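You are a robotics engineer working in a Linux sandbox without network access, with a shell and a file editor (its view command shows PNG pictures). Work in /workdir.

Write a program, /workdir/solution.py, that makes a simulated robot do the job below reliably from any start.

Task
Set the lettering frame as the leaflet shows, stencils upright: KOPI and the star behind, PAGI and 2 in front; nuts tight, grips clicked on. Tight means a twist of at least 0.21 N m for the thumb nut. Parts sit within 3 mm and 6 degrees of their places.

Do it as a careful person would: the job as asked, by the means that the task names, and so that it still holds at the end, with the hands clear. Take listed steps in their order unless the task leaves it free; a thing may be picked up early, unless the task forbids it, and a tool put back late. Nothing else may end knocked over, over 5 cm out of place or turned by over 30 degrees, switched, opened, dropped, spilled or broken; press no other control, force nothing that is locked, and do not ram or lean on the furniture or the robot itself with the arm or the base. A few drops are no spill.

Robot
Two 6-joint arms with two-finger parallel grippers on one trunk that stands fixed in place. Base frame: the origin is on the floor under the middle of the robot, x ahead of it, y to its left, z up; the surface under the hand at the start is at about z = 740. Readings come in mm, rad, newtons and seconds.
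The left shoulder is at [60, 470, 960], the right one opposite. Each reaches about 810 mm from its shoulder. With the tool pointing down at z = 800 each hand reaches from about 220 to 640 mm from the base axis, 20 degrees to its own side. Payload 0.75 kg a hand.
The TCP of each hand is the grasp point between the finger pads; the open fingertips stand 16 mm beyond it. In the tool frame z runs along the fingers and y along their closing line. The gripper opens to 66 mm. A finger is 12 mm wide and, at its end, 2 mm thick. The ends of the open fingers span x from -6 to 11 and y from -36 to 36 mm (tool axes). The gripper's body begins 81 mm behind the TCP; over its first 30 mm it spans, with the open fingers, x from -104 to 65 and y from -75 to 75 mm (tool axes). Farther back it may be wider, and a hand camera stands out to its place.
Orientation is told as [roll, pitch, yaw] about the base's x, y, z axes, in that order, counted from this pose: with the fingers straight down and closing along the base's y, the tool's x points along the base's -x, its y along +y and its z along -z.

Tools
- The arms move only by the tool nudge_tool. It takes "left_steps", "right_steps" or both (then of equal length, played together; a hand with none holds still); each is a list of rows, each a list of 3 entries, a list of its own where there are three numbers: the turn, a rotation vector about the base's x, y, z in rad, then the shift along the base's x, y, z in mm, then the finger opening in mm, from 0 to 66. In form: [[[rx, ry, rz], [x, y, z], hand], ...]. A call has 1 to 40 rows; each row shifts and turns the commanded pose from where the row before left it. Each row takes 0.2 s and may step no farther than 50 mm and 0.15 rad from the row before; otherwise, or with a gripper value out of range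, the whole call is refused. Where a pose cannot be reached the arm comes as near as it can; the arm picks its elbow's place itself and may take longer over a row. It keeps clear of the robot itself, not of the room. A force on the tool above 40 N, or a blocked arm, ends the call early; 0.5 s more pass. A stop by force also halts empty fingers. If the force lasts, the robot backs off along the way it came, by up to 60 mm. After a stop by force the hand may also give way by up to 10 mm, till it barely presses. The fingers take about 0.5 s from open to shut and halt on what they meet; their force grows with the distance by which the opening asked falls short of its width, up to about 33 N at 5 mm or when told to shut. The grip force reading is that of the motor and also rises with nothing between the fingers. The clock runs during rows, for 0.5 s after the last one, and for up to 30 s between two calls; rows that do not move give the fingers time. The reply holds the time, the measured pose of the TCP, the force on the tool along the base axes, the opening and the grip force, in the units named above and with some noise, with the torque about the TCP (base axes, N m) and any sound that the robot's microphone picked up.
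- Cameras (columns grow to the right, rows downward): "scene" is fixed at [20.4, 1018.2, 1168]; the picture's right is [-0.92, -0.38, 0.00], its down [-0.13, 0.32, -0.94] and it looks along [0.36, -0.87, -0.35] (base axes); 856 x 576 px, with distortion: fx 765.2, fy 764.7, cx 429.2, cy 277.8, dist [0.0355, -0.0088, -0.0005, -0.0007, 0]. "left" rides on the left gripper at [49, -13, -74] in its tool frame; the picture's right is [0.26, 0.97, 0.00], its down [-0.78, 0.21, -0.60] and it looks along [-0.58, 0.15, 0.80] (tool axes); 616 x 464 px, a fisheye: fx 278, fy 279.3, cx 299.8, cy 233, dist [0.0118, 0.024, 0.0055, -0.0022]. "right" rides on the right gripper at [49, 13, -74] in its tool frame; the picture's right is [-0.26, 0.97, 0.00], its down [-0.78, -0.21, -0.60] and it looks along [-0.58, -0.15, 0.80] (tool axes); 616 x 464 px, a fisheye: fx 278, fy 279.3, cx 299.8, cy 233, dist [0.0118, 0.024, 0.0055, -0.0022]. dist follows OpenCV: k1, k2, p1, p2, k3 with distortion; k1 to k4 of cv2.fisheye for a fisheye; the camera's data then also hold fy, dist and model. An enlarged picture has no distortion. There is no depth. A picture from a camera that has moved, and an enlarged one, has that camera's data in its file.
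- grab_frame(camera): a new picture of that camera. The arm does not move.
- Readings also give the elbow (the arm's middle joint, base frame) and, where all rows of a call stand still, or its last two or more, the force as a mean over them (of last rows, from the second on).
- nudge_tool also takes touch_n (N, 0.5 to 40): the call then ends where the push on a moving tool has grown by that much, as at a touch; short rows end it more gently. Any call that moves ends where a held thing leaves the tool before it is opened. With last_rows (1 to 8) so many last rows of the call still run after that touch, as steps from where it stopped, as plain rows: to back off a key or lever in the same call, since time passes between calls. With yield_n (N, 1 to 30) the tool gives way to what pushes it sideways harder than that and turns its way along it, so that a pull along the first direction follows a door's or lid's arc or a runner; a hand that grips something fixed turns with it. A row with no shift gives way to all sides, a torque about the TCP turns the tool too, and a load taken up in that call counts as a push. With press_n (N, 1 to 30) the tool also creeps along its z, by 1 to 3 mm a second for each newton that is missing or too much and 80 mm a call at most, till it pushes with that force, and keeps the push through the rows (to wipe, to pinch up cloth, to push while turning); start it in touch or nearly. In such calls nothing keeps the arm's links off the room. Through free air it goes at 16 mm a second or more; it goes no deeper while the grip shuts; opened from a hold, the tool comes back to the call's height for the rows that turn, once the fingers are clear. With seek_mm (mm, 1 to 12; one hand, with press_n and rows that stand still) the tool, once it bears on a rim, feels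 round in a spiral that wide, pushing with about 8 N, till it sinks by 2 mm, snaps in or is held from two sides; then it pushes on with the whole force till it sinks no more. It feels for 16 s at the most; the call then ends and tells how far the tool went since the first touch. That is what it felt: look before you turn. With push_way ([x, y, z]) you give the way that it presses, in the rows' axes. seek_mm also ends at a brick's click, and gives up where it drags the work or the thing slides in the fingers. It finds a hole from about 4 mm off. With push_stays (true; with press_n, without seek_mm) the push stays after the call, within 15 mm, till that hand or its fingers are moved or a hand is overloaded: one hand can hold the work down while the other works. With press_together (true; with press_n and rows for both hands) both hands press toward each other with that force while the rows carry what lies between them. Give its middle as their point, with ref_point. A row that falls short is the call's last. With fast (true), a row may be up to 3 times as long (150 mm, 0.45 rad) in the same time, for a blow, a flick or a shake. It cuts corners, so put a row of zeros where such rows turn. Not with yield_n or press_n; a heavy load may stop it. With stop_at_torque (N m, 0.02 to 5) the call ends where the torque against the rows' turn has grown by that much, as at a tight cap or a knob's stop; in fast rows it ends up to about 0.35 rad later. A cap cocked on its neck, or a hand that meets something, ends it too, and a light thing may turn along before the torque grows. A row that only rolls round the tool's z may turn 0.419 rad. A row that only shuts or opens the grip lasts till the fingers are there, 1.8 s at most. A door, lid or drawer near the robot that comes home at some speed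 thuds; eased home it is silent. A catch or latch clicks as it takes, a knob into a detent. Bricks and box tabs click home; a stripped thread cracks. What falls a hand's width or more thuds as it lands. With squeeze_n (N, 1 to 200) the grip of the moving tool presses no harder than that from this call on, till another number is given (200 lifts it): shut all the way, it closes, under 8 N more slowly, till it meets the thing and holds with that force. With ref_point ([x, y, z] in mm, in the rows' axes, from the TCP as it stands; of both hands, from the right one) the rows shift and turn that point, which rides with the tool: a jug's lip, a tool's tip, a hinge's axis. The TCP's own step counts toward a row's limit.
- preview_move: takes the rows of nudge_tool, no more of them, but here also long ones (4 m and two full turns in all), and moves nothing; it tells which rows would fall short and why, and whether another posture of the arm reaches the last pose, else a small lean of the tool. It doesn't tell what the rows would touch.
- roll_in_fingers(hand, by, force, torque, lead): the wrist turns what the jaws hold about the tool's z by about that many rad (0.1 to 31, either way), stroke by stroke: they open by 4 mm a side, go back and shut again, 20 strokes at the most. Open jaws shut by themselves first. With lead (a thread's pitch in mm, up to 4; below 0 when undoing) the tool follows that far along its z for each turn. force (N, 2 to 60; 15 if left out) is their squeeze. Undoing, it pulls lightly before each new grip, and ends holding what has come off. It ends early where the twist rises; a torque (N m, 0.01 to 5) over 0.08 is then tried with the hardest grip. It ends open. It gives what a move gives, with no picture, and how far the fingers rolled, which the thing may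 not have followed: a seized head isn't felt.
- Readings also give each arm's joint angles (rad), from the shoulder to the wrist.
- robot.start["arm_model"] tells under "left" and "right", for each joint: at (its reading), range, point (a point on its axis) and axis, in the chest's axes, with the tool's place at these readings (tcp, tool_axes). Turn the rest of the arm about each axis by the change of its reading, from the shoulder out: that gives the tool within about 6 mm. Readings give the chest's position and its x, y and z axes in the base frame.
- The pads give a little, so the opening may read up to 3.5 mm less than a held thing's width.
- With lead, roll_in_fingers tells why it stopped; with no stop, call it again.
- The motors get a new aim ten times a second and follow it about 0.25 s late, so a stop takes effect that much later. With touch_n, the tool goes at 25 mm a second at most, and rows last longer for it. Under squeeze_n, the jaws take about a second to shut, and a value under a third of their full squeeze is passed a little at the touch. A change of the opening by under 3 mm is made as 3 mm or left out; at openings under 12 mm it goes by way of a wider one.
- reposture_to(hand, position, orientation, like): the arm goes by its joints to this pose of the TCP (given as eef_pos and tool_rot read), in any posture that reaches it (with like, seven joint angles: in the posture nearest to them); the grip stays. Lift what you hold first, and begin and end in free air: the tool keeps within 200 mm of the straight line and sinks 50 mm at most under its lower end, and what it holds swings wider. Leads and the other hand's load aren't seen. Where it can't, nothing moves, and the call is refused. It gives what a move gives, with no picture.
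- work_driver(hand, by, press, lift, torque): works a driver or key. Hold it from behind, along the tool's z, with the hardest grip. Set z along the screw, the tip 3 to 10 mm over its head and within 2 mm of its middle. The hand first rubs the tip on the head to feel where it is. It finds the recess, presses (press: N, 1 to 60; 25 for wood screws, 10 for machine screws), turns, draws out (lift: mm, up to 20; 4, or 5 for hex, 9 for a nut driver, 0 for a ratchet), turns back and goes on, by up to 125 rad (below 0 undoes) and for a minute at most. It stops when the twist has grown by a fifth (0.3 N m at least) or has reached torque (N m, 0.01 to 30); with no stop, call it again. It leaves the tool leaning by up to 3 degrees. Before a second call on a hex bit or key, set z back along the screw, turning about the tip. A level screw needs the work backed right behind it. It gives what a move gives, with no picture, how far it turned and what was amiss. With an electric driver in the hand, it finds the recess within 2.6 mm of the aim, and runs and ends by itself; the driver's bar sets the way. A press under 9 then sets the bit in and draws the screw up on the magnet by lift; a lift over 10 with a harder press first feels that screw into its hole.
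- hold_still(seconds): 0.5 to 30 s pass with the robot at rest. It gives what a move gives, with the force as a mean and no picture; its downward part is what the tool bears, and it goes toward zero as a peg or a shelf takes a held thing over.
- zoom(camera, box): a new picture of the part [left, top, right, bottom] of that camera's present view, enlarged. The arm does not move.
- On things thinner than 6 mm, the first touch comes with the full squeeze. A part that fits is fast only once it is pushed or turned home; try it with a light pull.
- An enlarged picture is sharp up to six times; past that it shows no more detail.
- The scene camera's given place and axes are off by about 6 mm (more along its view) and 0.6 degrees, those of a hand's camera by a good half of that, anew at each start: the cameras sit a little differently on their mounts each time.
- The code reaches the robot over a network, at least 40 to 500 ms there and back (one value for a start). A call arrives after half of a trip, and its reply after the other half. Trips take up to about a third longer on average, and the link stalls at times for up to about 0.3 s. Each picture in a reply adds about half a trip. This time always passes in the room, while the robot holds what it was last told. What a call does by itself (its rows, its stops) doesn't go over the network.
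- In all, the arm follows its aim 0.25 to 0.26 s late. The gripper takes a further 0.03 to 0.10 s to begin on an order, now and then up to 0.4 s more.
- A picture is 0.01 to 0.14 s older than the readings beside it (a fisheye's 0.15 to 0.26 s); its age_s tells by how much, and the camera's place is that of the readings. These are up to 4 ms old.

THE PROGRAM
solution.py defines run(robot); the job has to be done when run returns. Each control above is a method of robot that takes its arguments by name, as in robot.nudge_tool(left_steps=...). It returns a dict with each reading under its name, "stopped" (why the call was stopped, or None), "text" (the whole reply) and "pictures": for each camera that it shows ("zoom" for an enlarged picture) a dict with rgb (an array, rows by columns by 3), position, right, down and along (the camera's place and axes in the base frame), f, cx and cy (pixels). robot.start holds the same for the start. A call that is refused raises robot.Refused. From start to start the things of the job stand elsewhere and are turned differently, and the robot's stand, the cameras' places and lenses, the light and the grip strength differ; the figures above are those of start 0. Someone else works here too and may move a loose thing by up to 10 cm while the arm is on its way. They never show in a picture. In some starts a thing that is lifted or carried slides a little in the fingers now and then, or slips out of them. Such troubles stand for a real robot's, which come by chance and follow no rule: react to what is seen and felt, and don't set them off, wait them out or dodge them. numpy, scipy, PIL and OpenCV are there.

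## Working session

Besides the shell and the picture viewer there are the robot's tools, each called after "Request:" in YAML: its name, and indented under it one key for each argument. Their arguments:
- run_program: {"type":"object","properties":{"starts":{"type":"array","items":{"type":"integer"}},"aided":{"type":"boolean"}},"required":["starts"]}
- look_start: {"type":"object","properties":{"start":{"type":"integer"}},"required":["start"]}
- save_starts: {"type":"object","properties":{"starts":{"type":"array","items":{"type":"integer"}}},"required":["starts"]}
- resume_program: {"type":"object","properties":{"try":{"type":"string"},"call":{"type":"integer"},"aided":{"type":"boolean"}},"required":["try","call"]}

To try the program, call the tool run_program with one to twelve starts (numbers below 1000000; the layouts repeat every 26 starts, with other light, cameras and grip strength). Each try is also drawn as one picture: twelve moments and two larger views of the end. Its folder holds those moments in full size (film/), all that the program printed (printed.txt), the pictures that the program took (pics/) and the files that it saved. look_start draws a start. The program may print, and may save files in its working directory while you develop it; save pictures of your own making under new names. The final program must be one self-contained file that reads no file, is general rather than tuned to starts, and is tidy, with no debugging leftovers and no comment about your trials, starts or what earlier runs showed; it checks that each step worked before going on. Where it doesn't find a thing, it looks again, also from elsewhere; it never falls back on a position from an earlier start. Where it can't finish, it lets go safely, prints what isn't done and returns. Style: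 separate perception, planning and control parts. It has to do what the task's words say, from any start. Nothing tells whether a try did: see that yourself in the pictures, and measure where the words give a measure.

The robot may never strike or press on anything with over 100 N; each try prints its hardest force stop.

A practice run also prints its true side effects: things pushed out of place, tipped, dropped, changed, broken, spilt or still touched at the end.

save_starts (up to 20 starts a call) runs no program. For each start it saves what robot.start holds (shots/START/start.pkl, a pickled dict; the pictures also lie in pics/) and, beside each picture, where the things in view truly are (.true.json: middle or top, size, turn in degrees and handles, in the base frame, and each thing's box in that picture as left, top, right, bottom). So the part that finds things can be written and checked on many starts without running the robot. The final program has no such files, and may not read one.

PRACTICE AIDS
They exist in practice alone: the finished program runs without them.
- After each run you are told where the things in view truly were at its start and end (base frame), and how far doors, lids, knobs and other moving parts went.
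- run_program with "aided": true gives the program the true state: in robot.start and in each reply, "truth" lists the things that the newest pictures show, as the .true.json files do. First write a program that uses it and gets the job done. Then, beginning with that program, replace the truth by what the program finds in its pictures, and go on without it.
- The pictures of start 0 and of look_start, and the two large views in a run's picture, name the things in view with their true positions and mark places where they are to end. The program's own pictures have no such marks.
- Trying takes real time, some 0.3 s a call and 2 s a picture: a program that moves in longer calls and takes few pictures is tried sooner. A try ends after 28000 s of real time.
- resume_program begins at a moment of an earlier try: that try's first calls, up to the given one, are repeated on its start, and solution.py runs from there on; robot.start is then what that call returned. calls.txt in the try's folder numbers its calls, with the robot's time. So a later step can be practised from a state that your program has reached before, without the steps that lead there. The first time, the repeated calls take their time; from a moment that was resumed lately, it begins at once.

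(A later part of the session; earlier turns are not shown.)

```bash
cd /workdir && ls && wc -l src/*.py && cat dev/mk.sh && cat dev/tail.py && cat dev/full.py
```

```text
dev
pics
runs
shots
solution.py
src
start0
   204 src/a_geometry.py
   180 src/b_models.py
   267 src/c_track.py
   128 src/d_calibration.py
   328 src/d_find.py
   171 src/d_sight.py
    96 src/e_kinematics.py
   154 src/f_room.py
   313 src/g_plan.py
   237 src/h_arm.py
   227 src/i_work.py
   165 src/i_work2.py
   283 src/i_work3.py
   293 src/j_job.py
     7 src/z_dev.py
  3053 total
cd /workdir; cat src/*.py dev/tail.py $1 > solution.py; python3 -c "exec(open(\"solution.py\").read())"
import pickle,traceback,sys,io,os
def _named():
    G=globals();D={k:v for k,v in G.items() if isinstance(v,Shape) or isinstance(v,type) and v.__module__==Job.__module__}
    return D
def checkpoint(j,name):
    D={id(v):k for k,v in _named().items()}
    j.calibration.loosen_frame(1e-3,1e-5)
    for b in j.scene.bodies+[a.load for a in j.arms.values() if a.load]: b.__dict__.pop('outlines',None)
    class P(pickle.Pickler):
        def persistent_id(s,o):
            if o is j.link: return 'link'
            return D.get(id(o))
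    P(open(name+'.ckpt','wb')).dump(j);say('CHECKPOINT',name,'t',j.link.readings['time'])
def restore(robot,path):
    D=_named();D['link']=Link(robot)
    class U(pickle.Unpickler):
        def persistent_load(s,k): return D[k]
    j=U(open(path,'rb')).load()
    if not hasattr(j,'pull'):
        j.pull=0;j.origin=j.scene.bench.T
        for s in j.studs: s.unseen=0
    return j
def dump():
    pickle.dump(dict(A=ALOG,V=VLOG),open('log.pkl','wb'));open('said.txt','w').write('\n'.join(SAID)+'\n')
import collections;LOGF=collections.deque(maxlen=0)
RESUME=None;FROM=0;UNTIL=9
def main(j):
    for k,(name,step) in list(enumerate(j.steps()))[FROM:UNTIL]:
        j.work_through(step);say('DONE',name);checkpoint(j,'s%d'%(k+1));dump()
def run(robot):
    j=restore(robot,RESUME) if RESUME else Job(robot)
    try: main(j);print('OK',end=' ')
    except Exception as e:
        say(traceback.format_exc()[-1500:]);print('FAILED',repr(e)[:150],[s[5:] for s in SAID if s.startswith('DONE')][-1:])
    try: j.leave()
    except Exception as e: say(traceback.format_exc()[-1500:]);print('LEAVE FAILED')
    print('troubles',sum(s.startswith('TROUBLE') for s in SAID),'bugs',sum('BUG' in s for s in SAID),'MB',__import__('resource').getrusage(0).ru_maxrss//1024);dump()
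def st(j,arm,tag,ref):
    g=gap(arm.tool@inverse(arm.grip),ref);say(tag,g[:3],(g[3:]/DEG).round(),'lag',gap(arm.aim,arm.reading)[:3],'F',arm.force,'M',arm.moment.round(2)*100,arm.opening)
def zoomat(j,arm,p,r,name):
    v=j.picture(arm);c=v.project(p);b=[int(c[0]-r),int(c[1]-r),int(c[0]+r),int(c[1]+r)]
    z=j.link.robot.zoom(camera=arm.side,box=b)['pictures']['zoom'];pickle.dump((z,v.T,v.told,j.scene.frame.T),open(name+'.pkl','wb'))
def brief(r): return [l for l in r['text'].split('\n') if not l.startswith(('left_','right_','chest'))]
```

```bash
cd /workdir && cat src/i_work3.py
```

```text
# =====================================================================================
# Control: nuts and grips
# =====================================================================================

TIGHT, TWIST = 0.21, 0.32            # N m: the twist that is asked of a nut, and the twist that it is given


class Stud:
    """A stud of the frame, and what is known of the nut on it."""

    def __init__(self, x, y):
        self.x, self.y = x, y
        self.clear()

    def clear(self):
        self.nut, self.engaged, self.tight = None, False, False
        self.height, self.yaw = NUT_START, 0.0
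        self.felt = np.zeros(3)      # where the hand feels the stud, from where the camera sees it
        self.unseen = 0              # strokes since the camera last saw the nut
        self.free_runs = []          # the fingers' opening and the twist's reading while the nut ran freely

    def place(self, height=None):
        return flat_pose(self.x, self.y, self.height if height is None else height, self.yaw)

    def wind(self, angle):
        self.yaw -= angle
        self.height -= LEAD * angle / (2 * np.pi)


class Fitter(Handler):
    """Puts parts over the frame's studs and pins, turns them and presses them home."""

    def __init__(self, robot):
        super().__init__(robot)
        self.pull = 0            # how far toward the robot the frame is to stand during the work

    @property
    def workplace(self):
        return self.origin @ pose((-self.pull, 0, 0))

    @staticmethod
    def give(arm, force):
        """About how far the hand has to aim below what it touches to press with this force."""
        return force * (norm((arm.tool[:3, 3] - arm.chain.shoulder)[:2]) / 600) ** 2

    def sight_post(self, arm, shape, place):
        """Looks closely at the part in the hand and at the stud or pin that is to take it.

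        Returns where the post's tip is and the direction in which the camera saw it.
        """
        post = self.on_frame(pose((*place[:2, 3], 0)))
        tip = apply(post, Z * shape.corners[:, 2].max())
        over = self.on_frame(place) @ arm.grip
        over = moved(over, Z * (tip[2] + 20 - apply(self.on_frame(place), arm.load.shape.corners)[:, 2].min()))
        self.travel(arm, sighting_pose(self.reach(arm), over, self.calibration.mount(arm.side), arm.load.shape, arm.grip, tip))
        view = self.picture(arm)
        if view.contrary:
            raise Trouble("the frame is not where it was")
        post = self.on_frame(pose((*place[:2, 3], 0)))
        held = apply(arm.tool @ inverse(arm.grip), arm.load.shape.corners)
        close = self.close_up(arm, view, np.r_[held, apply(post, 1.05 * shape.corners)])
        before=arm.grip #DEV
        arm.grip, merit = self.sight.fit_grip(close, arm.load, arm.grip)
        d=gap(inverse(arm.grip),inverse(before));say('  grip',round(merit,2),d[:3],d[3:]/DEG,'view',len(VLOG)-1,view.placed,round(view.share,2),view.count) #DEV
        shift = self.sight.fit_post(close, shape, post)
        tip = apply(post, Z * shape.corners[:, 2].max())
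        if shift is not None:
            tip += shift + gap(arm.tool, view.T @ inverse(view.mount))[:3]
        return tip, unit(tip - view.at)

    def feel_in(self, arm, shape, place):
        """Taps the part in the hand on a stud or pin till its bore drops over the tip; returns the tool's pose there.

        The first tap lands beside the bore and tells the tip's height. Each miss makes its surroundings less likely.
        """
        tip, ray = self.sight_post(arm, shape, place)
        part = self.on_frame(place)
        level = moved(part @ arm.grip, tip - apply(part, Z * arm.load.shape.corners[:, 2].min()))
        mouth = apply(inverse(arm.grip), Z * arm.load.shape.corners[:, 2].min())
        grid = level_grid((-5, 5), (-5, 5), 0, 0.25)
        aim, drift, tops = 5.5 * unit(level[:3, 1] * (1, 1, 0)), np.zeros(3), []
        for _ in range(16):
            self.steady(arm, moved(level, aim - drift + 9 * Z), 0.6, 4.0)
            over = apply(arm.tool, mouth) - tip
            self.move(arm, [moved(level, aim - drift - (4 + self.give(arm, 5)) * Z)], speed=5, free=False)
            landed = apply(arm.tool, mouth) - tip
            say('  tap',aim[:2],over,landed,arm.force) #DEV
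            if tops and landed[2] < np.median(tops) - 2.2:
                return moved(level, landed)
            if not tops:
                likely = np.exp(-0.5 * ((grid - ray * np.clip(landed[2], -2, 2) / ray[2])[..., :2] ** 2).sum(-1) / 1.2 ** 2)
                likely += 0.02
            likely *= 1 - 0.9 * ramp(np.linalg.norm((grid - landed)[..., :2], axis=-1), 1.8, 0.8)
            tops.append(landed[2])
            drift += ((landed - over) * (1, 1, 0) - drift) / (len(tops) + 0.5)
            aim = grid[np.unravel_index(ndimage.gaussian_filter(likely, 4).argmax(), likely.shape)]
        raise Trouble("the part does not go over its post")

    def start_nut(self, arm, stud):
        """Sets the nut in the hand on the stud's tip and turns it into the thread."""
        tool = self.feel_in(arm, STUD, stud.place())
        middle = (tool @ inverse(arm.grip))[:3, 3]
        arm.follow([swung(tool, middle, -Z * angle) for angle in np.linspace(0, FLAT, 6)], speed=25, free=False, push=6)
        say('  nut turned',gap(arm.tool@inverse(arm.grip),pose(middle))[:3],arm.force,'felt',middle - self.on_frame(stud.place(NUT_START))[:3, 3]) #DEV
        stud.nut = arm.load
        self.book(arm, stud, FLAT)
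        self.release(arm)

    def check_nut(self, stud):
        """Looks whether the nut is about as far down as its turns tell; False if it is not seen on its stud."""
        for distance in (120, 165):
            views = self.inspect(stud.place(), distance)
            probes = [Body(NUT, self.on_frame(stud.place(height) @ flat_pose(0, 0, 0, yaw)))
                      for height in (stud.height, stud.height + 3.5, NUT_START) for yaw in (0, FLAT / 2)]
            with self.scene.without(stud.nut):
                merits = [refit(probe, views, self.scene, spread(2, (2 * DEG, 2 * DEG, 8 * DEG))) for probe in probes]
            miss = self.miss(probes[np.argmax(merits)], stud.place())
            say('  nut seen',np.array(merits)*100,miss*[1,1,1,57,57,57],'view',len(VLOG)-1,'slide',self.calibration.state[SLIDE]*[1,1,57]) #DEV
            if max(merits) > 0.5 and norm(miss[:2]) < 5:
                if miss[2] > 3.5 and not stud.tight:
                    stud.height = min(stud.height + miss[2], NUT_START)
                    self.scene.fitted[stud.nut] = stud.place()
                stud.engaged |= stud.height < NUT_START - 3.5
                return True
        return False

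    def swing_for(self, stud):
        with self.scene.without(stud.nut):
            swing = plan_swing(self.on_frame(stud.place(NUT_Z))[:3, 3], self.reaches, Room(self.scene))
        if swing is None:
            raise OutOfReach("no hand can turn the nut")
        say('swing',swing.side,round(swing.tilt/DEG),round(swing.span/DEG)) #DEV
        return self.arms[swing.side], swing

    def middle(self, stud):
        return self.on_frame(stud.place())[:3, 3] + stud.felt

    def arc(self, stud, swing, start, end):
        return [swing.tool(self.middle(stud), angle) for angle in np.linspace(start, end, int(abs(end - start) / 0.14) + 2)]

    def sight_nut(self, arm, stud):
        """Looks where a nut is, and how it is turned, from the open hand over it."""
        self.calibration.loosen_frame(2.5, 1.2 * DEG)
        before, view = self.middle(stud), self.picture(arm)
        if view.contrary:
            raise Trouble("the frame is not where it was")
        nut = self.on_frame(stud.place())
        probes = [Body(NUT, pose(nut[:3, 3] if view.placed else before, nut[:3, :3] @ turn(Z * yaw))) for yaw in (0, FLAT / 2)]
        with self.scene.without(stud.nut):
            merits = [refit(probe, [view], self.scene, spread((4, 4, 0.7), np.array([1, 1, 10]) * DEG), starts=2)
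                      for probe in probes]
        miss = gap(probes[np.argmax(merits)].T, nut)
        if max(merits) > 0.55:
            stud.felt = (miss + gap(arm.tool, view.T @ inverse(view.mount)))[:3] * (1, 1, 0)
            stud.yaw += wrap(miss[5], FLAT)
        elif view.placed:
            stud.felt = np.zeros(3)
        stud.unseen = 0
        say('  sighted',np.array(merits)*100,miss*[1,1,1,57,57,57],'change',self.middle(stud)-before,'view',len(VLOG)-1,view.placed,'slide',self.calibration.state[SLIDE]*[1,1,57]) #DEV

    def open_on_nut(self, arm, stud, swing):
        """Brings the open fingers to a nut's flats near the start of the swing; returns how far into the swing that is."""
        def first():
            return wrap(swing.first - yaw_of(self.on_frame(stud.place())) - FLAT / 2 + 0.1, FLAT) + FLAT / 2 - 0.1

        def tool(rise=0):
            return swing.tool(self.middle(stud) + rise * Z, first())

        if norm(apply(arm.tool, PAD) - self.middle(stud)) > 14:
            stud.felt = np.zeros(3)
            self.travel(arm, tool(20), NUT_OPENING)
            self.sight_nut(arm, stud)
            self.steady(arm, tool(16), 2.0, 5.0, 3 * DEG)
        else:
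            self.move(arm, self.arc(stud, swing, wrap(swing.first - tool_angles(arm.tool)[0] - np.pi / 2) + np.pi / 2, first()))
            if stud.unseen >= 4:
                self.sight_nut(arm, stud)
        self.steady(arm, tool(), 1.2, 1.5, 1.5 * DEG)
        return first()

    def grasp_nut(self, arm, stud, swing):
        """Shuts the fingers on a nut's flats; if the strokes have worked the frame away, drags it back by the nut first."""
        for may_drag in (True, False):
            first = self.open_on_nut(arm, stud, swing)
            arm.fingers(0)
            if not 24 < arm.opening < 32:
                raise Trouble("the fingers did not close on the nut")
            start, way = arm.tool, ((self.workplace @ stud.place())[:3, 3] - self.middle(stud)) * (1, 1, 0)
            if not may_drag or stud.unseen or norm(way) < 12:
                stud.unseen += 1
                return first
            arm.drag(moved(start, way))
            self.put_frame(dragged(self.scene.frame.T, self.middle(stud), gap(arm.tool, start)[:3] * (1, 1, 0)))
            stud.unseen = 4
            arm.fingers(NUT_OPENING)

    def turn_nut(self, arm, stud, swing, start, end, **options):
        """Turns the hand with the nut, bearing down so that the frame stays; returns the angle and why it stopped."""
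        before = tool_angles(arm.tool)[0]
        stopped = arm.follow(self.arc(stud, swing, start, end), free=False, push=5, **options)
        if arm.opening < 20:
            raise Trouble("the nut has left the fingers")
        return wrap(before - tool_angles(arm.tool)[0] - np.pi / 2) + np.pi / 2, stopped

    def book(self, arm, stud, angle):
        """Notes the turn of a nut that lies flat in the fingers, and has gone about this far."""
        stud.wind(angle + wrap(yaw_of(self.on_frame(stud.place())) - tool_angles(arm.tool)[0] - angle, FLAT))
        self.scene.fitted[stud.nut] = stud.place()

    def run_down(self, stud, height):
        """Turns a nut down to this height, or till it bears; True if it is then about on the plate."""
        arm, swing = self.swing_for(stud)
        stopped = None
        while stud.height > height + 0.05 and not stopped:
            first = self.grasp_nut(arm, stud, swing)
            before, centre = arm.tool, self.middle(stud)
            last = min(swing.span, first + (stud.height - height) / LEAD * 2 * np.pi)
            angle, stopped = self.turn_nut(arm, stud, swing, first, last, speed=30, stop_at_torque=0.3)
            self.book(arm, stud, angle)
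            if not stopped:
                stud.free_runs.append((arm.opening, arm.moment[2]))
                stud.felt[:2] += np.clip(axis_shift(before, arm.tool, centre), -2, 2)
            say('  stroke %3.0f %3.0f w%.1f h%.2f'%(first/DEG,angle/DEG,arm.opening,stud.height),'miss',gap(arm.tool,self.arc(stud,swing,last,last)[0])[:3],'felt',stud.felt[:2],'F',arm.force,'Mz %.2f'%arm.moment[2],'t',self.link.readings['time']) #DEV
            arm.fingers(NUT_OPENING)
        self.move(arm, [moved(arm.tool, 25 * Z)])
        self.check_nut(stud)
        return stud.height < height + (3 if stopped else 0.3)

    def bear_on(self, arm, stud, swing):
        """One stroke in small steps, till the twist is there or the hold gives; returns the twist and if it gave."""
        width, idle = np.median(stud.free_runs or [(27, 0.08)], axis=0)
        angle, step, most, square = self.grasp_nut(arm, stud, swing), 4 * DEG, 0.0, False
        spot, gave = apply(arm.tool, PAD), False
        stud.unseen += 3
        while angle < swing.span and most < TWIST and not gave:
            turned, stopped = self.turn_nut(arm, stud, swing, angle, angle + step, speed=15)
            angle += step
            twist = arm.moment[2] - np.clip(idle, 0.04, 0.1)
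            if twist > TIGHT:
                twist = arm.resting_twist() - np.clip(idle, 0.04, 0.1)
            most = max(most, twist)
            if arm.opening < width + 0.6:
                self.book(arm, stud, turned * square)
                square = True
            gave = bool(stopped) or square and arm.opening > width + 0.8 or norm((apply(arm.tool, PAD) - spot)[:2]) > 7
            step = 14 * DEG if twist < 0.12 and arm.opening < width + 0.3 else 4 * DEG
            say('   %3.0f h%.2f tw %.2f w%.1f'%(angle/DEG,stud.height,twist,arm.opening),apply(arm.tool,PAD)-spot,'gave'*int(gave)) #DEV
        arm.fingers(NUT_OPENING)
        return most, gave

    def tighten(self, stud):
        """Gives a nut its twist; returns how far it went."""
        arm, swing = self.swing_for(stud)
        top, best, slips = stud.height, 0.0, 0
        while best < TWIST and slips < 4 and stud.height > top - 1.5:
            twist, gave = self.bear_on(arm, stud, swing)
            best, slips = max(best, twist), slips + (gave or twist > TIGHT)
            if gave and best < TWIST:
                self.move(arm, [moved(arm.tool, 25 * Z)])
                self.inspect(stud.place())
        angle, stud.tight = (top - stud.height) / LEAD * 2 * np.pi, best > TIGHT + 0.03
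        say('  TIGHTENED %.2f by %.0f slips %d'%(best,angle/DEG,slips),'t',self.link.readings['time']) #DEV
        if arm.tool[2, 3] < BOARD_Z + stud.height + 25:
            self.move(arm, [moved(arm.tool, 25 * Z)])
            self.check_nut(stud)
        return angle

    def put_on_pin(self, arm, seat):
        """Sets the grip in the hand over its pin and presses it as hard as the fingers hold."""
        snaps = self.link.snaps
        self.feel_in(arm, PIN, seat)
        if self.link.snaps == snaps:
            arm.press(self.on_frame(seat)[:3, 3], 22, (self.on_frame(seat) @ arm.grip)[2, 3] - 3)
        self.release(arm)

    def push_home(self, knob, force):
        """Presses on the top of a grip with the shut fingers."""
        top = apply(knob.T, Z * KNOB.corners[:, 2].max())
        arm, tool = self.reach_for(poking_tools(top + 3 * Z), 0)
        arm.press(top, force, tool[2, 3] - 12)
        self.move(arm, [moved(tool, 25 * Z)])
```

```bash
cd /workdir && cat src/j_job.py
```

```text
# =====================================================================================
# The job
# =====================================================================================

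TRIES = 7
MISHAPS = (Trouble, ArithmeticError, LookupError, ValueError, cv2.error)


class Job(Fitter):
    """The leaflet's steps. Each looks whether it has worked, and can be begun again after a trouble."""

    def __init__(self, robot):
        super().__init__(robot)
        self.studs = [Stud(x * STUD_X, y * STUD_Y) for x, y in ((1, -1), (-1, 1), (1, 1), (-1, -1))]

    def steps(self):
        return [("finding the frame and the parts", self.get_ready),
                ("bringing the frame within reach", self.pull_frame),
                ("the back row", functools.partial(self.set_row, ROW_X)),
                ("the front row", functools.partial(self.set_row, -ROW_X)),
                ("the clamp plate", functools.partial(self.attempt, self.set_plate)),
                ("the nuts", self.set_nuts),
                ("tightening the nuts", self.tighten_nuts),
                ("the grips", self.set_grips),
                ("putting the frame back", self.return_frame)]

    def attempt(self, step, *arguments):
        """Tries a step till it has worked, and looks again after each trouble."""
        self.shunned = []
        for number in range(TRIES):
            try:
                if number:
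                    self.recover()
                    self.inspect(pose((-40, 0, FRAME_TOP)), 210)
                if number == 3:
                    self.survey()
                return step(*arguments)
            except MISHAPS as mishap:
                say('TROUBLE',step.__name__,mishap if isinstance(mishap,Trouble) else 'BUG '+traceback.format_exc()[-900:],'t',self.link.readings['time']) #DEV
                if number >= (3 if isinstance(mishap, OutOfReach) else TRIES - 1):
                    raise

    def work_through(self, step):
        """Does one of the steps; where no hand reaches, the frame is brought nearer."""
        for _ in range(2):
            with contextlib.suppress(OutOfReach):
                return step()
            self.recover()
            self.pull_frame(25)
        return step()

    def is_filled(self, place):
        return any(np.array_equal(place, taken) for taken in self.scene.fitted.values())

    def leave(self):
        """Lets go of everything and takes the hands away."""
        with contextlib.suppress(Trouble):
            self.recover()
        for arm in self.arms.values():
            if arm.load:
                self.release(arm)
            for _ in range(2):
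                with contextlib.suppress(Trouble):
                    self.park(arm)

    def get_ready(self):
        self.find_frame()
        for shift in SURVEY_SHIFTS:
            if any(map(self.missing, STOCK)):
                self.attempt(self.survey, shift)
        self.scene.kept_free += [Body(SLATS, part.T) for part in self.scene.parts if part.shape is PLATE]

    # ----- The frame

    def clear_away(self, zone):
        """Moves one nut or grip out of a zone; False if none is left in it."""
        heights = height_map([zone])
        names = {part.name for part in self.scene.loose} | set(self.missing(NUT) + self.missing(KNOB))
        parts = [part for name in ("nut", "grip") if name in names for part in self.find(name)
                 if heights[map_cells(apply(part.T, PART_SKINS[part.shape]))].max() > TABLE_Z]
        if not parts:
            return False
        part = max(parts, key=lambda part: part.at[1])
        with self.scene.without(part):
            planner = Planner(part, Room(self.scene, zone, Body(STENCILS_PLACE, zone.T)), self.reaches)
        goals = planner.stores(zone.T)
        if not goals:
            raise Trouble("there is no room on the board")
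        self.lay(self.bring([part], goals))
        return True

    def slide_frame(self, goal):
        """Takes the frame by its front rail and slides it to this pose."""
        for _ in range(3):
            frame = self.scene.frame.T
            if norm(gap(frame, goal)[:3]) < 12 and norm(gap(frame, goal)[3:]) < 5 * DEG:
                return
            tools = rail_tools(frame, PLATE_Z + 2.5 if self.scene.clamped else LEDGE + 3.5)
            arm, _ = self.reach_for(tools, 41, goal @ inverse(frame))
            arm.fingers(0)
            if not 21 < arm.opening < 34:
                raise Trouble("the fingers did not close on the rail")
            grip = inverse(self.scene.frame.T) @ arm.tool
            arm.drag(goal @ grip)
            self.put_frame(arm.tool @ inverse(grip))
            arm.fingers(39)
            self.move(arm, [moved(arm.tool, 35 * Z)], speed=20)
            self.inspect(pose((-40, 0, FRAME_TOP)), 190)
            say('  frame',gap(self.scene.frame.T,goal)*[1,1,1,57,57,57]) #DEV
        raise Trouble("the frame does not follow the hand")

    def pull_frame(self, more=0):
        """Brings the frame within easy reach, and at least so much nearer than it has been."""
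        self.pull = max(needed_pull(self.origin, self.reaches), min(self.pull + more, LONGEST_PULL))
        if self.pull:
            for _ in range(10):
                if not self.attempt(self.clear_away, swept_zone(self.origin, self.pull)):
                    break
            self.attempt(self.slide_frame, self.workplace)

    def return_frame(self):
        """Slides the frame back to where it stood, or nearly, if it is far from there."""
        away = gap(self.scene.frame.T, self.origin)[:3]
        if norm(away) > 35:
            self.attempt(self.slide_frame, moved(self.origin, 15 * unit(away)))

    # ----- Stencils and plate

    def seen_miss(self, part, place):
        """Looks at a part that has been put at a place on the frame; returns how far from there it is."""
        self.calibration.loosen_frame()
        places = [place] + [inverse(self.scene.frame.T) @ part.T] * (norm(self.miss(part, place)[:3]) > 2)
        for closer_look in (False, True):
            views = self.inspect(place, 130 + part.shape.radius / 2) if closer_look else [self.picture(self.busy)]
            if views and views[0].placed and self.refit(part, views, False, list(map(self.on_frame, places))):
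                miss = self.miss(part, place)
                say('  seated',part.name,round(part.merit,2),miss[:3],miss[3:]/DEG,'slide',self.calibration.state[SLIDE]*[1,1,57.3],'view',len(VLOG)-1) #DEV
                return miss
        self.lose(part)
        raise Trouble("the part is not where it was put")

    def set_stencil(self, sign, pocket):
        """Puts a stencil into a pocket, unless one is there; one that rides on the pocket's rim is picked up again."""
        def is_in(part, slack=1.0):
            miss = self.miss(part, pocket) / slack
            return norm(miss[:2]) < 2.5 and miss[2] < 1.6 and norm(miss[3:]) < 2.5 * DEG

        parts = self.find(sign)
        stencil = next((part for part in parts if is_in(part, 2)), None)
        if stencil:
            self.seen_miss(stencil, pocket)
        if not stencil or not is_in(stencil):
            hop = self.bring(parts, [(moved(self.on_frame(pocket), Z * rise), cost)
                                     for rise, cost in ((2, 0), (5, 0.5), (8, 1.3))])
            stencil, place = hop.part, pose((*pocket[:2, 3], hop.rest[2, 3] - BOARD_Z))
            self.place(self.arms[hop.side], lambda: self.on_frame(place))
            stencil.T = self.on_frame(pocket)
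            self.seen_miss(stencil, pocket)
        if not is_in(stencil):
            raise Trouble("the stencil has not sunk into its pocket")
        self.scene.fitted[stencil] = pocket

    def set_row(self, x):
        """Fills a row from the pocket that is hardest to reach on; one that can't be filled yet waits for the others."""
        todo = [(sign, pose((x, (2 - k) * PITCH, LEDGE + 8))) for k, sign in enumerate(ROWS[x])]
        todo = [(sign, pocket) for sign, pocket in todo if not self.is_filled(pocket)]
        todo.sort(key=lambda item: -min(norm(self.on_frame(item[1])[:3, 3] - arm.chain.shoulder) for arm in self.arms.values()))
        failures = 0
        while todo:
            try:
                self.attempt(self.set_stencil, *todo[0])
                todo, failures = todo[1:], 0
            except Trouble:
                todo, failures = todo[1:] + todo[:1], failures + 1
                if failures >= len(todo):
                    raise
                self.recover()

    def lower_plate(self, arm, seat):
        """Brings the plate in the hand over the studs, and down onto the stencils."""
        above = STUD_TOP + 5 - PLATE_Z

        def tool(height):
            return moved(self.on_frame(seat) @ arm.grip, height * Z)

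        self.travel(arm, tool(above + 14), headroom=10)
        for _ in range(4):
            self.check_grip(arm)
            self.steady(arm, tool(above + 6), 1.0, 2.5, 0.5 * DEG)
            self.check_grip(arm)
            self.steady(arm, tool(above + 4), 0.8, 2.0, 0.4 * DEG)
            say('  hover',gap(arm.tool,tool(above+4))*[1,1,1,57,57,57]) #DEV
            self.move(arm, [tool(above - 9)], speed=3, free=False)
            say('  down1',gap(arm.tool,tool(0))*[1,1,1,57,57,57],arm.force) #DEV
            if gap(arm.tool, tool(above))[2] < -4:
                arm.follow([tool(-4)], speed=4, free=False)
                say('  down2',gap(arm.tool,tool(0))*[1,1,1,57,57,57],arm.force) #DEV
                return
            self.move(arm, [tool(above + 10)], speed=8)
            self.calibration.loosen_frame()
        raise Trouble("the plate does not go over the studs")

    def set_plate(self):
        def is_on():
            miss = self.miss(plate, seat)
            return norm(miss[:2]) < 4 and miss[2] < 3 and tilt_of(plate.T) < 2 * DEG and abs(wrap(miss[5], np.pi)) < 2 * DEG

        plate, seat = self.find("plate")[0], pose((0, 0, PLATE_Z))
        if not is_on():
            hop = self.bring([plate], [(self.on_frame(seat), 0)])
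            arm = self.arms[hop.side]
            arm.lag.forget(3, 0.005)
            self.lower_plate(arm, seat if hop.rest[0, 0] > 0 else seat @ flat_pose(0, 0, 0, np.pi))
            self.release(arm, 50)
            arm.lag.forget(3, 0.005)
        miss = self.seen_miss(plate, seat)
        if not is_on():
            raise Trouble("the plate has not sunk onto the stencils")
        self.scene.fitted[plate] = moved(seat, np.r_[miss[:2], 0, 0, 0, miss[5]])

    # ----- Nuts and grips

    def set_nut(self, stud):
        """Puts a nut on a stud, unless one is there, and runs it down to the plate."""
        if stud.nut and not self.check_nut(stud) and not stud.engaged:
            self.lose(stud.nut)
            stud.clear()
        if not stud.nut:
            hop = self.bring(self.find("nut"), [(self.on_frame(stud.place(NUT_START + 5)), 0)], (0, -FLAT))
            stud.yaw = yaw_of(inverse(self.scene.frame.T) @ hop.rest)
            self.start_nut(self.arms[hop.side], stud)
        if not any(self.run_down(stud, NUT_Z + 0.2) for _ in range(3)):
            if not stud.engaged:
                del self.scene.fitted[stud.nut]
                stud.clear()
            raise Trouble("the nut does not run down")

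    def set_nuts(self):
        for stud in self.studs:
            self.attempt(self.set_nut, stud)

    def tighten_nuts(self):
        """Goes round crosswise till the nuts stay as they are, since each that bites may ease the others."""
        for number in range(6):
            angles = [self.attempt(self.tighten, stud) for stud in self.studs]
            if all(stud.tight for stud in self.studs) and number and max(angles[1:]) < 20 * DEG:
                return
        if not all(stud.tight for stud in self.studs):
            raise Trouble("a nut does not get tight")

    def set_grip(self, seat, snaps):
        """Puts a grip on its pin, unless one is there, and presses till more than so many snaps have been heard."""
        def is_on(part):
            miss = self.miss(part, seat)
            return norm(miss[:2]) < 4 and miss[2] < 8 and tilt_of(part.T) < 12 * DEG

        knobs = self.find("grip")
        knob = next(filter(is_on, knobs), None)
        if not knob:
            hop = self.bring(knobs, [(self.on_frame(seat), 0)])
            knob = hop.part
            self.put_on_pin(self.arms[hop.side], pose(seat[:3, 3], (inverse(self.scene.frame.T) @ hop.rest)[:3, :3]))
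        for force in (28, 33, None):
            miss = self.seen_miss(knob, seat)
            if not is_on(knob):
                raise Trouble("the grip is not on its pin")
            if self.link.snaps > snaps and miss[2] < 2.5 or not force and miss[2] < 1.2:
                self.scene.fitted[knob] = seat
                return
            if force:
                self.push_home(knob, force)
        raise Trouble("the grip does not click on")

    def set_grips(self):
        for seat in (pose((0, y, KNOB_Z)) for y in (PIN_Y, -PIN_Y)):
            if not self.is_filled(seat):
                self.attempt(self.set_grip, seat, self.link.snaps)


def run(robot):
    job = Job(robot)
    steps = job.steps()
    try:
        while steps:
            job.work_through(steps[0][1])
            del steps[0]
        print("The lettering frame is set.")
    except MISHAPS as mishap:
        print(f"Stopped: {mishap}. Not done: {', '.join(name for name, _ in steps)}.")
    finally:
        job.leave()
```

```bash
cd /workdir && cat src/h_arm.py src/i_work2.py
```

```text
# =====================================================================================
# Control: the arms
# =====================================================================================

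OPEN = 66.0
JOINT_STIFFNESS = np.array([75, 265, 235, 58, 125, 9]) * 1e3      # N mm / rad
JOINT_JITTER = np.array([2, 3.5, 5.5, 2.4, 4.5, 3.2]) * 1e-3


class Trouble(Exception):
    """A step did not work."""


class OutOfReach(Trouble):
    """No hand gets to where a step needs it."""


class Link:
    """The calls to the robot, and its newest readings."""

    def __init__(self, robot):
        self.robot, self.readings, self.snaps = robot, robot.start, 0

    def call(self, name, **arguments):
        try:
            self.readings = getattr(self.robot, name)(**arguments)
        except self.robot.Refused as refusal:
            raise Trouble(f"the robot refused a call ({refusal})") from refusal
        sounds = [line for line in self.readings["text"].splitlines() if line.startswith("heard")]
        self.snaps += any("snap" in line or "click" in line for line in sounds)
        if sounds: say('  ',sounds,'t',self.readings['time']) #DEV
        return self.readings

    def pose(self, side):
        angles = Rotation.from_euler("xyz", self.readings[side + "_tool_rot"])
        return pose(self.readings[side + "_eef_pos"], angles.as_matrix() @ TOOL_DOWN)

    def picture(self, side):
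        return self.robot.grab_frame(camera=side)["pictures"][side]

    def zoom(self, side, pixels):
        """An enlarged picture of the square around these pixels."""
        low, high = pixels.min(0), pixels.max(0)
        half = np.clip((high - low).max() / 2, 50, 200)
        middle = np.clip((low + high) / 2, half, np.array([615, 463]) - half)
        corners = np.r_[middle - half, middle + half].astype(int).tolist()
        return self.robot.zoom(camera=side, box=corners)["pictures"]["zoom"]


class Lag:
    """Learns how far the tool's reading trails its aim.

    The parts are an offset between the aim and the robot's own command (6), each joint's friction against
    its last turn (6) and the sag under the weight of the arm and of the hand (7).
    """

    def __init__(self, chain, reading):
        self.chain, self.way = chain, np.zeros(6)
        self.state = np.r_[0, 0, -7, turn_vector(TOOL_DOWN.T @ reading[:3, :3]),
                           np.array([2.2, 16.4, 6.5, 2.8, 3.9, 3, 3, 16, -22, 2, 0, 14, 2.7]) * 1e-3]
        self.covariance = np.diag(np.r_[3, 3, 4, np.array([10, 10, 5, 1, 4, 2, 1, 1.5, 1, 5, 5, 6, 3, 2, 4, 2]) * 1e-3] ** 2)

    def slopes(self, q):
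        tool, jacobian = self.chain.forward(q)
        wrist = (carried_over(tool[:3, :3] @ self.chain.wrist_in_tool) @ jacobian)[2] / 500
        upper = np.eye(6)[1] * np.sin(q[1] + self.chain.shoulder_zero)
        joints = np.c_[np.diag(self.way), np.diag(wrist)[:, 1:3], upper, np.diag(jacobian[2] / 200 - 2.5 * wrist)[:, 1:5]]
        return np.c_[block_diag(np.eye(3), tool[:3, :3]), jacobian @ joints], jacobian

    def expect(self, q, step=0):
        """The lag at these joint angles, reached by this step."""
        self.way = np.clip(self.way + step / 0.004, -1, 1)
        return self.slopes(q)[0] @ self.state

    def forget(self, shift, angle):
        self.covariance[:6, :6] += np.linalg.inv(spread(shift, angle))

    def learn(self, q, lag):
        self.forget(0.15, 0.0005)
        slopes, jacobian = self.slopes(q)
        noise = jacobian * JOINT_JITTER ** 2 @ jacobian.T + np.linalg.inv(spread(0.2, 0.0005))
        surprise = lag - slopes @ self.state
        if surprise @ np.linalg.solve(slopes @ self.covariance @ slopes.T + noise, surprise) > 45:
            say('  SURPRISE',surprise*[1,1,1,57,57,57]) #DEV
            self.forget(norm(surprise[:3]) + 0.1, norm(surprise[3:]) + 0.001)
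        gain = self.covariance @ slopes.T @ np.linalg.inv(slopes @ self.covariance @ slopes.T + noise)
        self.state += gain @ surprise
        self.covariance -= gain @ slopes @ self.covariance


def paced(poses, shift, angle):
    """Poses along a path, evenly spaced and no farther apart than this, easing in and out."""
    steps = [gap(b, a) for a, b in zip(poses, poses[1:])]
    marks = np.r_[0, np.cumsum([max(norm(s[:3]) / shift, norm(s[3:]) / angle, 1e-6) for s in steps])]
    count = int(marks[-1]) + 1
    weights = np.r_[0.5, np.ones(count - 1), 0.5] if count > 2 else np.ones(count)
    spaced = []
    for mark in np.cumsum(weights) / weights.sum() * marks[-1]:
        k = min(np.searchsorted(marks, mark), len(steps)) - 1
        spaced.append(moved(poses[k], steps[k] * min((mark - marks[k]) / (marks[k + 1] - marks[k]), 1)))
    return spaced


class Arm:
    """Moves one hand to true poses; its joints are soft, so it aims past them by what it trails."""

    def __init__(self, link, calibration, side):
        self.link, self.calibration, self.side = link, calibration, side
        self.chain, self.aim, self.asked = calibration.chains[side], link.pose(side), OPEN
        self.lag = Lag(self.chain, self.aim)
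        self.load, self.grip, self.width = None, None, 0    # the part held, the tool's pose in its axes, its width
        self.source = None                                  # the tool's pose where it took that part

    @property
    def reading(self):
        return self.link.pose(self.side)

    @property
    def joints(self):
        return self.chain.solve(self.reading)

    @property
    def tool(self):
        return self.calibration.tool(self.side, self.reading)

    @property
    def opening(self):
        return self.link.readings[self.side + "_opening"]

    @property
    def force(self):
        return np.array(self.link.readings[self.side + "_contact_force"])

    @property
    def moment(self):
        return np.array(self.link.readings[self.side + "_moment"])

    def yielding(self, q, lever):
        """The tool's step for each newton that pushes it down at this lever from the TCP."""
        jacobian = self.chain.forward(q)[1]
        return -jacobian @ ((carried_over(lever) @ jacobian)[2] / JOINT_STIFFNESS)

    def resting_twist(self):
        """The torque about the vertical once the arm has come to rest."""
        return np.mean([self.link.call("hold_still", seconds=0.5)[self.side + "_moment"][2] for _ in range(2)])

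    def send(self, aims, openings, **options):
        """Plays the aims as rows; returns why the robot stopped early, or None."""
        rows = []
        for aim, opening in zip(aims, openings):
            step = gap(aim, self.aim)
            count = int(max(norm(step[:3]) / 49, norm(step[3:]) / 0.148)) + 1
            rows += [[(step[3:] / count).tolist(), (step[:3] / count).tolist(), float(opening)]] * count
            self.aim, self.asked = aim, opening
        for first in range(0, len(rows), 40):
            stopped = self.link.call("nudge_tool", **{self.side + "_steps": rows[first:first + 40]}, **options)["stopped"]
            ALOG.append(dict(side=self.side,aim=self.aim,reading=self.reading,way=self.lag.way.copy(),state=self.lag.state.copy(),force=self.force,moment=self.moment,opening=self.opening,stopped=stopped,t=self.link.readings['time'],n=len(rows),load=self.load is not None,learn=False)) #DEV
            if stopped:
                say('  stopped:',stopped[:200]) #DEV
                self.lose_aim()
                return stopped
        return None

    def lose_aim(self):
        """After the robot has changed its command by itself."""
        self.aim = moved(self.reading, self.lag.expect(self.joints))
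        self.lag.forget(8, 0.03)

    def aims(self, tools, push=0.0):
        """What to command so that the tool goes through these poses, its pads bearing down with this force."""
        aims, before = [], self.joints
        for tool in tools:
            reading = self.calibration.reading(self.side, tool)
            q = self.chain.solve(reading)
            aims.append(moved(reading, self.lag.expect(q, q - before) + push * self.yielding(q, tool[:3, :3] @ PAD)))
            before = q
        return aims

    def follow(self, tools, opening=None, speed=40, free=True, push=0.0, start=None, **options):
        """Goes through the poses; free tells that the hand will touch nothing."""
        path = [self.tool if start is None else start] + list(tools)
        aims = self.aims(paced(path, speed, min(speed / 250, 0.14)), push)
        stopped = self.send(aims, [self.asked if opening is None else opening] * len(aims), **options)
        miss = gap(self.tool, tools[-1])
        if not stopped and (norm(miss[3:]) > 12 * DEG or free and norm(miss[:3]) > 25):
            say('  FELL SHORT',miss*[1,1,1,57,57,57]) #DEV
            self.lose_aim()
            return "fell short"
        if free and not stopped:
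            self.lag.learn(self.joints, gap(self.aim, self.reading))
            ALOG[-1]['learn']=True;ALOG[-1]['err']=gap(self.tool,tools[-1]) #DEV
        return stopped

    def settle(self, tool, side=1.0, height=2.0, angle=1.0 * DEG, tries=8):
        """Goes to a pose close by and corrects itself till it is this near; returns why it was stopped, or None."""
        for attempt in range(tries):
            miss = gap(self.tool, tool)
            if max(norm(miss[:2]) / side, abs(miss[2]) / height, norm(miss[3:]) / angle) < 1 + 0.1 * attempt:
                break
            if attempt > 1 and norm(miss[:3]) > 7:
                self.lag.forget(8, 0.03)
                say('  BLOCKED',miss*[1,1,1,57,57,57]) #DEV
                return "blocked"
            stopped = self.follow([tool], speed=12)
            if stopped:
                return stopped
        return None

    def drag(self, tool):
        """Goes level to a pose against the friction of what the hand holds, aiming past it by what it falls short."""
        start, end = self.tool, tool
        for _ in range(4):
            stopped = self.follow([end], speed=6, free=False, start=start)
            miss = gap(tool, self.tool) * (1, 1, 0, 0, 0, 1)
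            say('  dragged',miss*[1,1,1,57,57,57],self.force,self.opening) #DEV
            start, end = end, moved(end, miss)
            if stopped or norm(miss[:2]) < 4 or norm(gap(end, tool)[:2]) > 45:
                break
        self.follow([self.tool], free=False)

    def press(self, point, force, floor):
        """Bears down at a point, step by step up to this force, till a snap is heard or the tool sinks to the floor."""
        start, snaps, offset = self.tool, self.link.snaps, np.zeros(6)
        give = self.yielding(self.joints, point - start[:3, 3])
        for push in np.arange(3, force, min(3 / abs(give[2]), 2)):
            stopped = self.send(self.aims([moved(start, give * push + offset)]), [self.asked])
            say('   press %.0f z%.1f'%(push,self.tool[2,3]-floor),gap(start,self.tool)[:2],self.force,self.opening) #DEV
            if stopped or self.link.snaps > snaps or self.tool[2, 3] < floor:
                break
            offset[:2] += gap(start, self.tool)[:2] / 2
        self.follow([self.tool], free=False)

    def fingers(self, opening, **options):
        return self.send([self.aim], [opening], **options)
ALOG=[] #DEV


# =====================================================================================
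# Control: picking and placing
# =====================================================================================

class Handler(Observer):
    """Moves parts from place to place."""

    def __init__(self, robot):
        super().__init__(robot)
        self.shunned = []        # the hops whose picks have failed in the present step

    def move(self, arm, tools, **options):
        if arm.follow(tools, **options):
            raise Trouble("the hand was stopped")

    def steady(self, arm, tool, *tolerances):
        if arm.settle(tool, *tolerances):
            raise Trouble("the hand was stopped")

    def plan(self, parts, goals, turns=(0,)):
        """The first hop of the cheapest way for one of the parts to a goal. One that lies on the frame comes first."""
        astray = [part for part in parts if (np.abs(self.miss(part, np.eye(4))[:2]) < (95, 190)).all()]
        for spots in (24, 90):
            hops = []
            for part in sorted(astray or parts, key=lambda part: norm(part.at - goals[0][0][:3, 3])):
                with self.scene.without(part):
                    hop = Planner(part, Room(self.scene), self.reaches).plan(goals, turns, self.shunned, spots)
                if hop:
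                    hops.append(hop)
                    if hop.cost < HOP_COST + 1.5:
                        break
            if hops:
                return min(hops, key=lambda hop: hop.cost)
        raise OutOfReach("no grip reaches")

    def confirm(self, part, view):
        """Fits a part that is about to be picked up to a close view."""
        before=part.T.copy() #DEV
        seen = self.refit(part, [view])
        say('  seen',round(part.merit,2),gap(part.T,before)[:3],'view',len(VLOG)-1) #DEV
        if not seen:
            self.lose(part)
            raise Trouble("the part is not where it was")
        reading = part.shape is STENCIL and other_reading(part, view)
        if reading:
            for other in self.scene.loose:
                if other.name == reading[0] != part.name:
                    self.lose(other)
            part.name, part.T = reading[0], part.T @ flat_pose(0, 0, 0, reading[1])
            raise Trouble("the stencil was misread")

    def pick(self, hop):
        arm, part, skew = self.arms[hop.side], hop.part, flat_pose(0, 0, 0, hop.skew)
        opening = min(hop.width + SKEW_ROOM * abs(hop.skew) + FINGER_ROOM + 5, OPEN)
        part.T = hop.pick @ inverse(skew @ hop.grip)
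        way_up = unit(Z - hop.pick[2, 1] * hop.pick[:3, 1])
        say('pick',part.name,part.at,hop.side,hop.width,angs(hop.pick),'skew',round(hop.skew/DEG),'cost',round(hop.cost,1),'last',hop.last,'t',self.link.readings['time']) #DEV
        self.travel(arm, moved(hop.pick, 36 * way_up), opening)
        self.confirm(part, self.picture(arm))
        tool = part.T @ skew @ hop.grip
        self.steady(arm, moved(tool, 16 * way_up), 2.0, 5.0, 2 * DEG)
        self.steady(arm, tool, 1.3, 1.7, 1.5 * DEG)
        miss=gap(arm.tool,tool) #DEV
        arm.fingers(0)
        say('  miss',miss[:3],'opening',arm.opening,'grip force',self.link.readings[arm.side+'_finger_force']) #DEV
        if not -4.5 < arm.opening - hop.width < 3:
            arm.fingers(opening)
            arm.follow([moved(tool, 36 * way_up)])
            self.lose(part)
            raise Trouble("the fingers did not close on the part")
        arm.load, arm.width, arm.source = part, hop.width, arm.tool
        arm.grip = centred(inverse(part.T @ skew) @ arm.tool, hop.grip)
        self.scene.parts.remove(part)
        self.move(arm, [moved(tool, 25 * Z)], speed=20)

    def check_grip(self, arm):
        """Looks at how the part sits in the fingers, and at the frame."""
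        view = self.picture(arm)
        if view.contrary:
            raise Trouble("the frame is not where it was")
        before=arm.grip #DEV
        arm.grip, merit = self.sight.fit_grip(view, arm.load, arm.grip)
        d=gap(inverse(arm.grip),inverse(before));say('  grip',round(merit,2),d[:3],d[3:]/DEG,'view',len(VLOG)-1,view.placed,round(view.share,2),view.count,view.step[:3]) #DEV

    def release(self, arm, rise=35):
        part = arm.load
        part.T, arm.load = arm.tool @ inverse(arm.grip), None
        self.scene.parts.append(part)
        arm.fingers(min(arm.width + FINGER_ROOM - 1, OPEN))
        arm.follow([moved(arm.tool, rise * Z)], speed=20)

    def place(self, arm, target):
        """Sets the part down at the pose that the function target gives; where it is shoved aside, the hand steers back."""
        part = arm.load
        self.travel(arm, moved(target() @ arm.grip, 22 * Z))
        self.check_grip(arm)
        tool, aside = target() @ arm.grip, np.zeros(3)
        self.steady(arm, moved(tool, 9 * Z), 0.8, 3.0, 1.0 * DEG)
        hover=gap(arm.tool,moved(tool, 9 * Z)) #DEV
        for _ in range(4):
            self.move(arm, [moved(tool, aside)], speed=4, free=False)
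            miss = gap(arm.tool, tool)[:3]
            say('  place',target()[:3,3],angs(arm.tool),'hover miss',hover[:3],'end miss',miss,arm.force) #DEV
            if miss[2] < 1.2 or norm(miss[:2]) < 0.5:
                break
            aside[:2] -= miss[:2]
        self.release(arm)
        part.T = target()

    def lay(self, hop):
        """Ends a hop on the board, and looks how the part lies there; one that leans a little rights itself."""
        arm, part = self.arms[hop.side], hop.part
        self.place(arm, lambda: hop.rest)
        if tilt_of(part.T) < 25 * DEG:
            part.T = pose((*part.at[:2], hop.ground - part.shape.corners[:, 2].min()), levelled(part.T)[:3, :3])
        views = [self.picture(arm)]
        if not any(self.refit(part, views, firm) for firm in (True, False)):
            self.lose(part)
            raise Trouble("the part did not stay where it was put")
        say('  lies',round(hop.part.merit,2),gap(hop.part.T,hop.rest)[:3]) #DEV

    def bring(self, parts, goals, turns=(0,)):
        """Moves one of the parts on till a hand holds it in a grip that reaches a goal; returns that last hop."""
        for _ in range(5):
            hop = self.plan(parts, goals, turns)
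            self.shunned.append(hop)
            self.pick(hop)
            self.shunned.pop()
            if hop.last:
                return hop
            self.lay(hop)
            parts = [hop.part]
        raise Trouble("the part got no nearer to its place")

    def reach_for(self, tools, opening, onward=np.eye(4)):
        """Takes a hand to the easiest of these poses at the frame; returns the arm and its pose."""
        choice = easiest(self.reaches, Room(self.scene), tools, opening, onward)
        if choice is None:
            raise OutOfReach("no hand reaches there")
        arm, place = self.arms[choice[0]], inverse(self.scene.frame.T) @ choice[1]
        self.travel(arm, moved(choice[1], 30 * Z), max(opening, NUT_OPENING))
        if self.picture(arm).contrary:
            raise Trouble("the frame is not where it was")
        arm.fingers(opening)
        self.steady(arm, moved(self.on_frame(place), 15 * Z), 1.5, 4.0, 2 * DEG)
        self.steady(arm, self.on_frame(place), 1.3, 1.7, 1.5 * DEG)
        return arm, self.on_frame(place)

    def recover(self):
        """Brings the hands back to a known state after a trouble: empty and off the bench."""
        for arm in self.arms.values():
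            if arm.load and arm.opening < arm.width - 8:
                arm.load.T = arm.tool @ inverse(arm.grip)
                self.lose(arm.load)
                arm.load = None
            elif not arm.load and arm.asked == 0 and arm.opening > 8:
                arm.fingers(min(arm.opening + FINGER_ROOM + 2, OPEN))
            if arm.tool[2, 3] < BOARD_Z + 70:
                arm.follow([moved(arm.tool, 20 * Z)], speed=10)
            if arm.load:
                self.travel(arm, moved(arm.source, 20 * Z))
                arm.follow([moved(arm.source, Z)], speed=6, free=False)
                self.release(arm)
```

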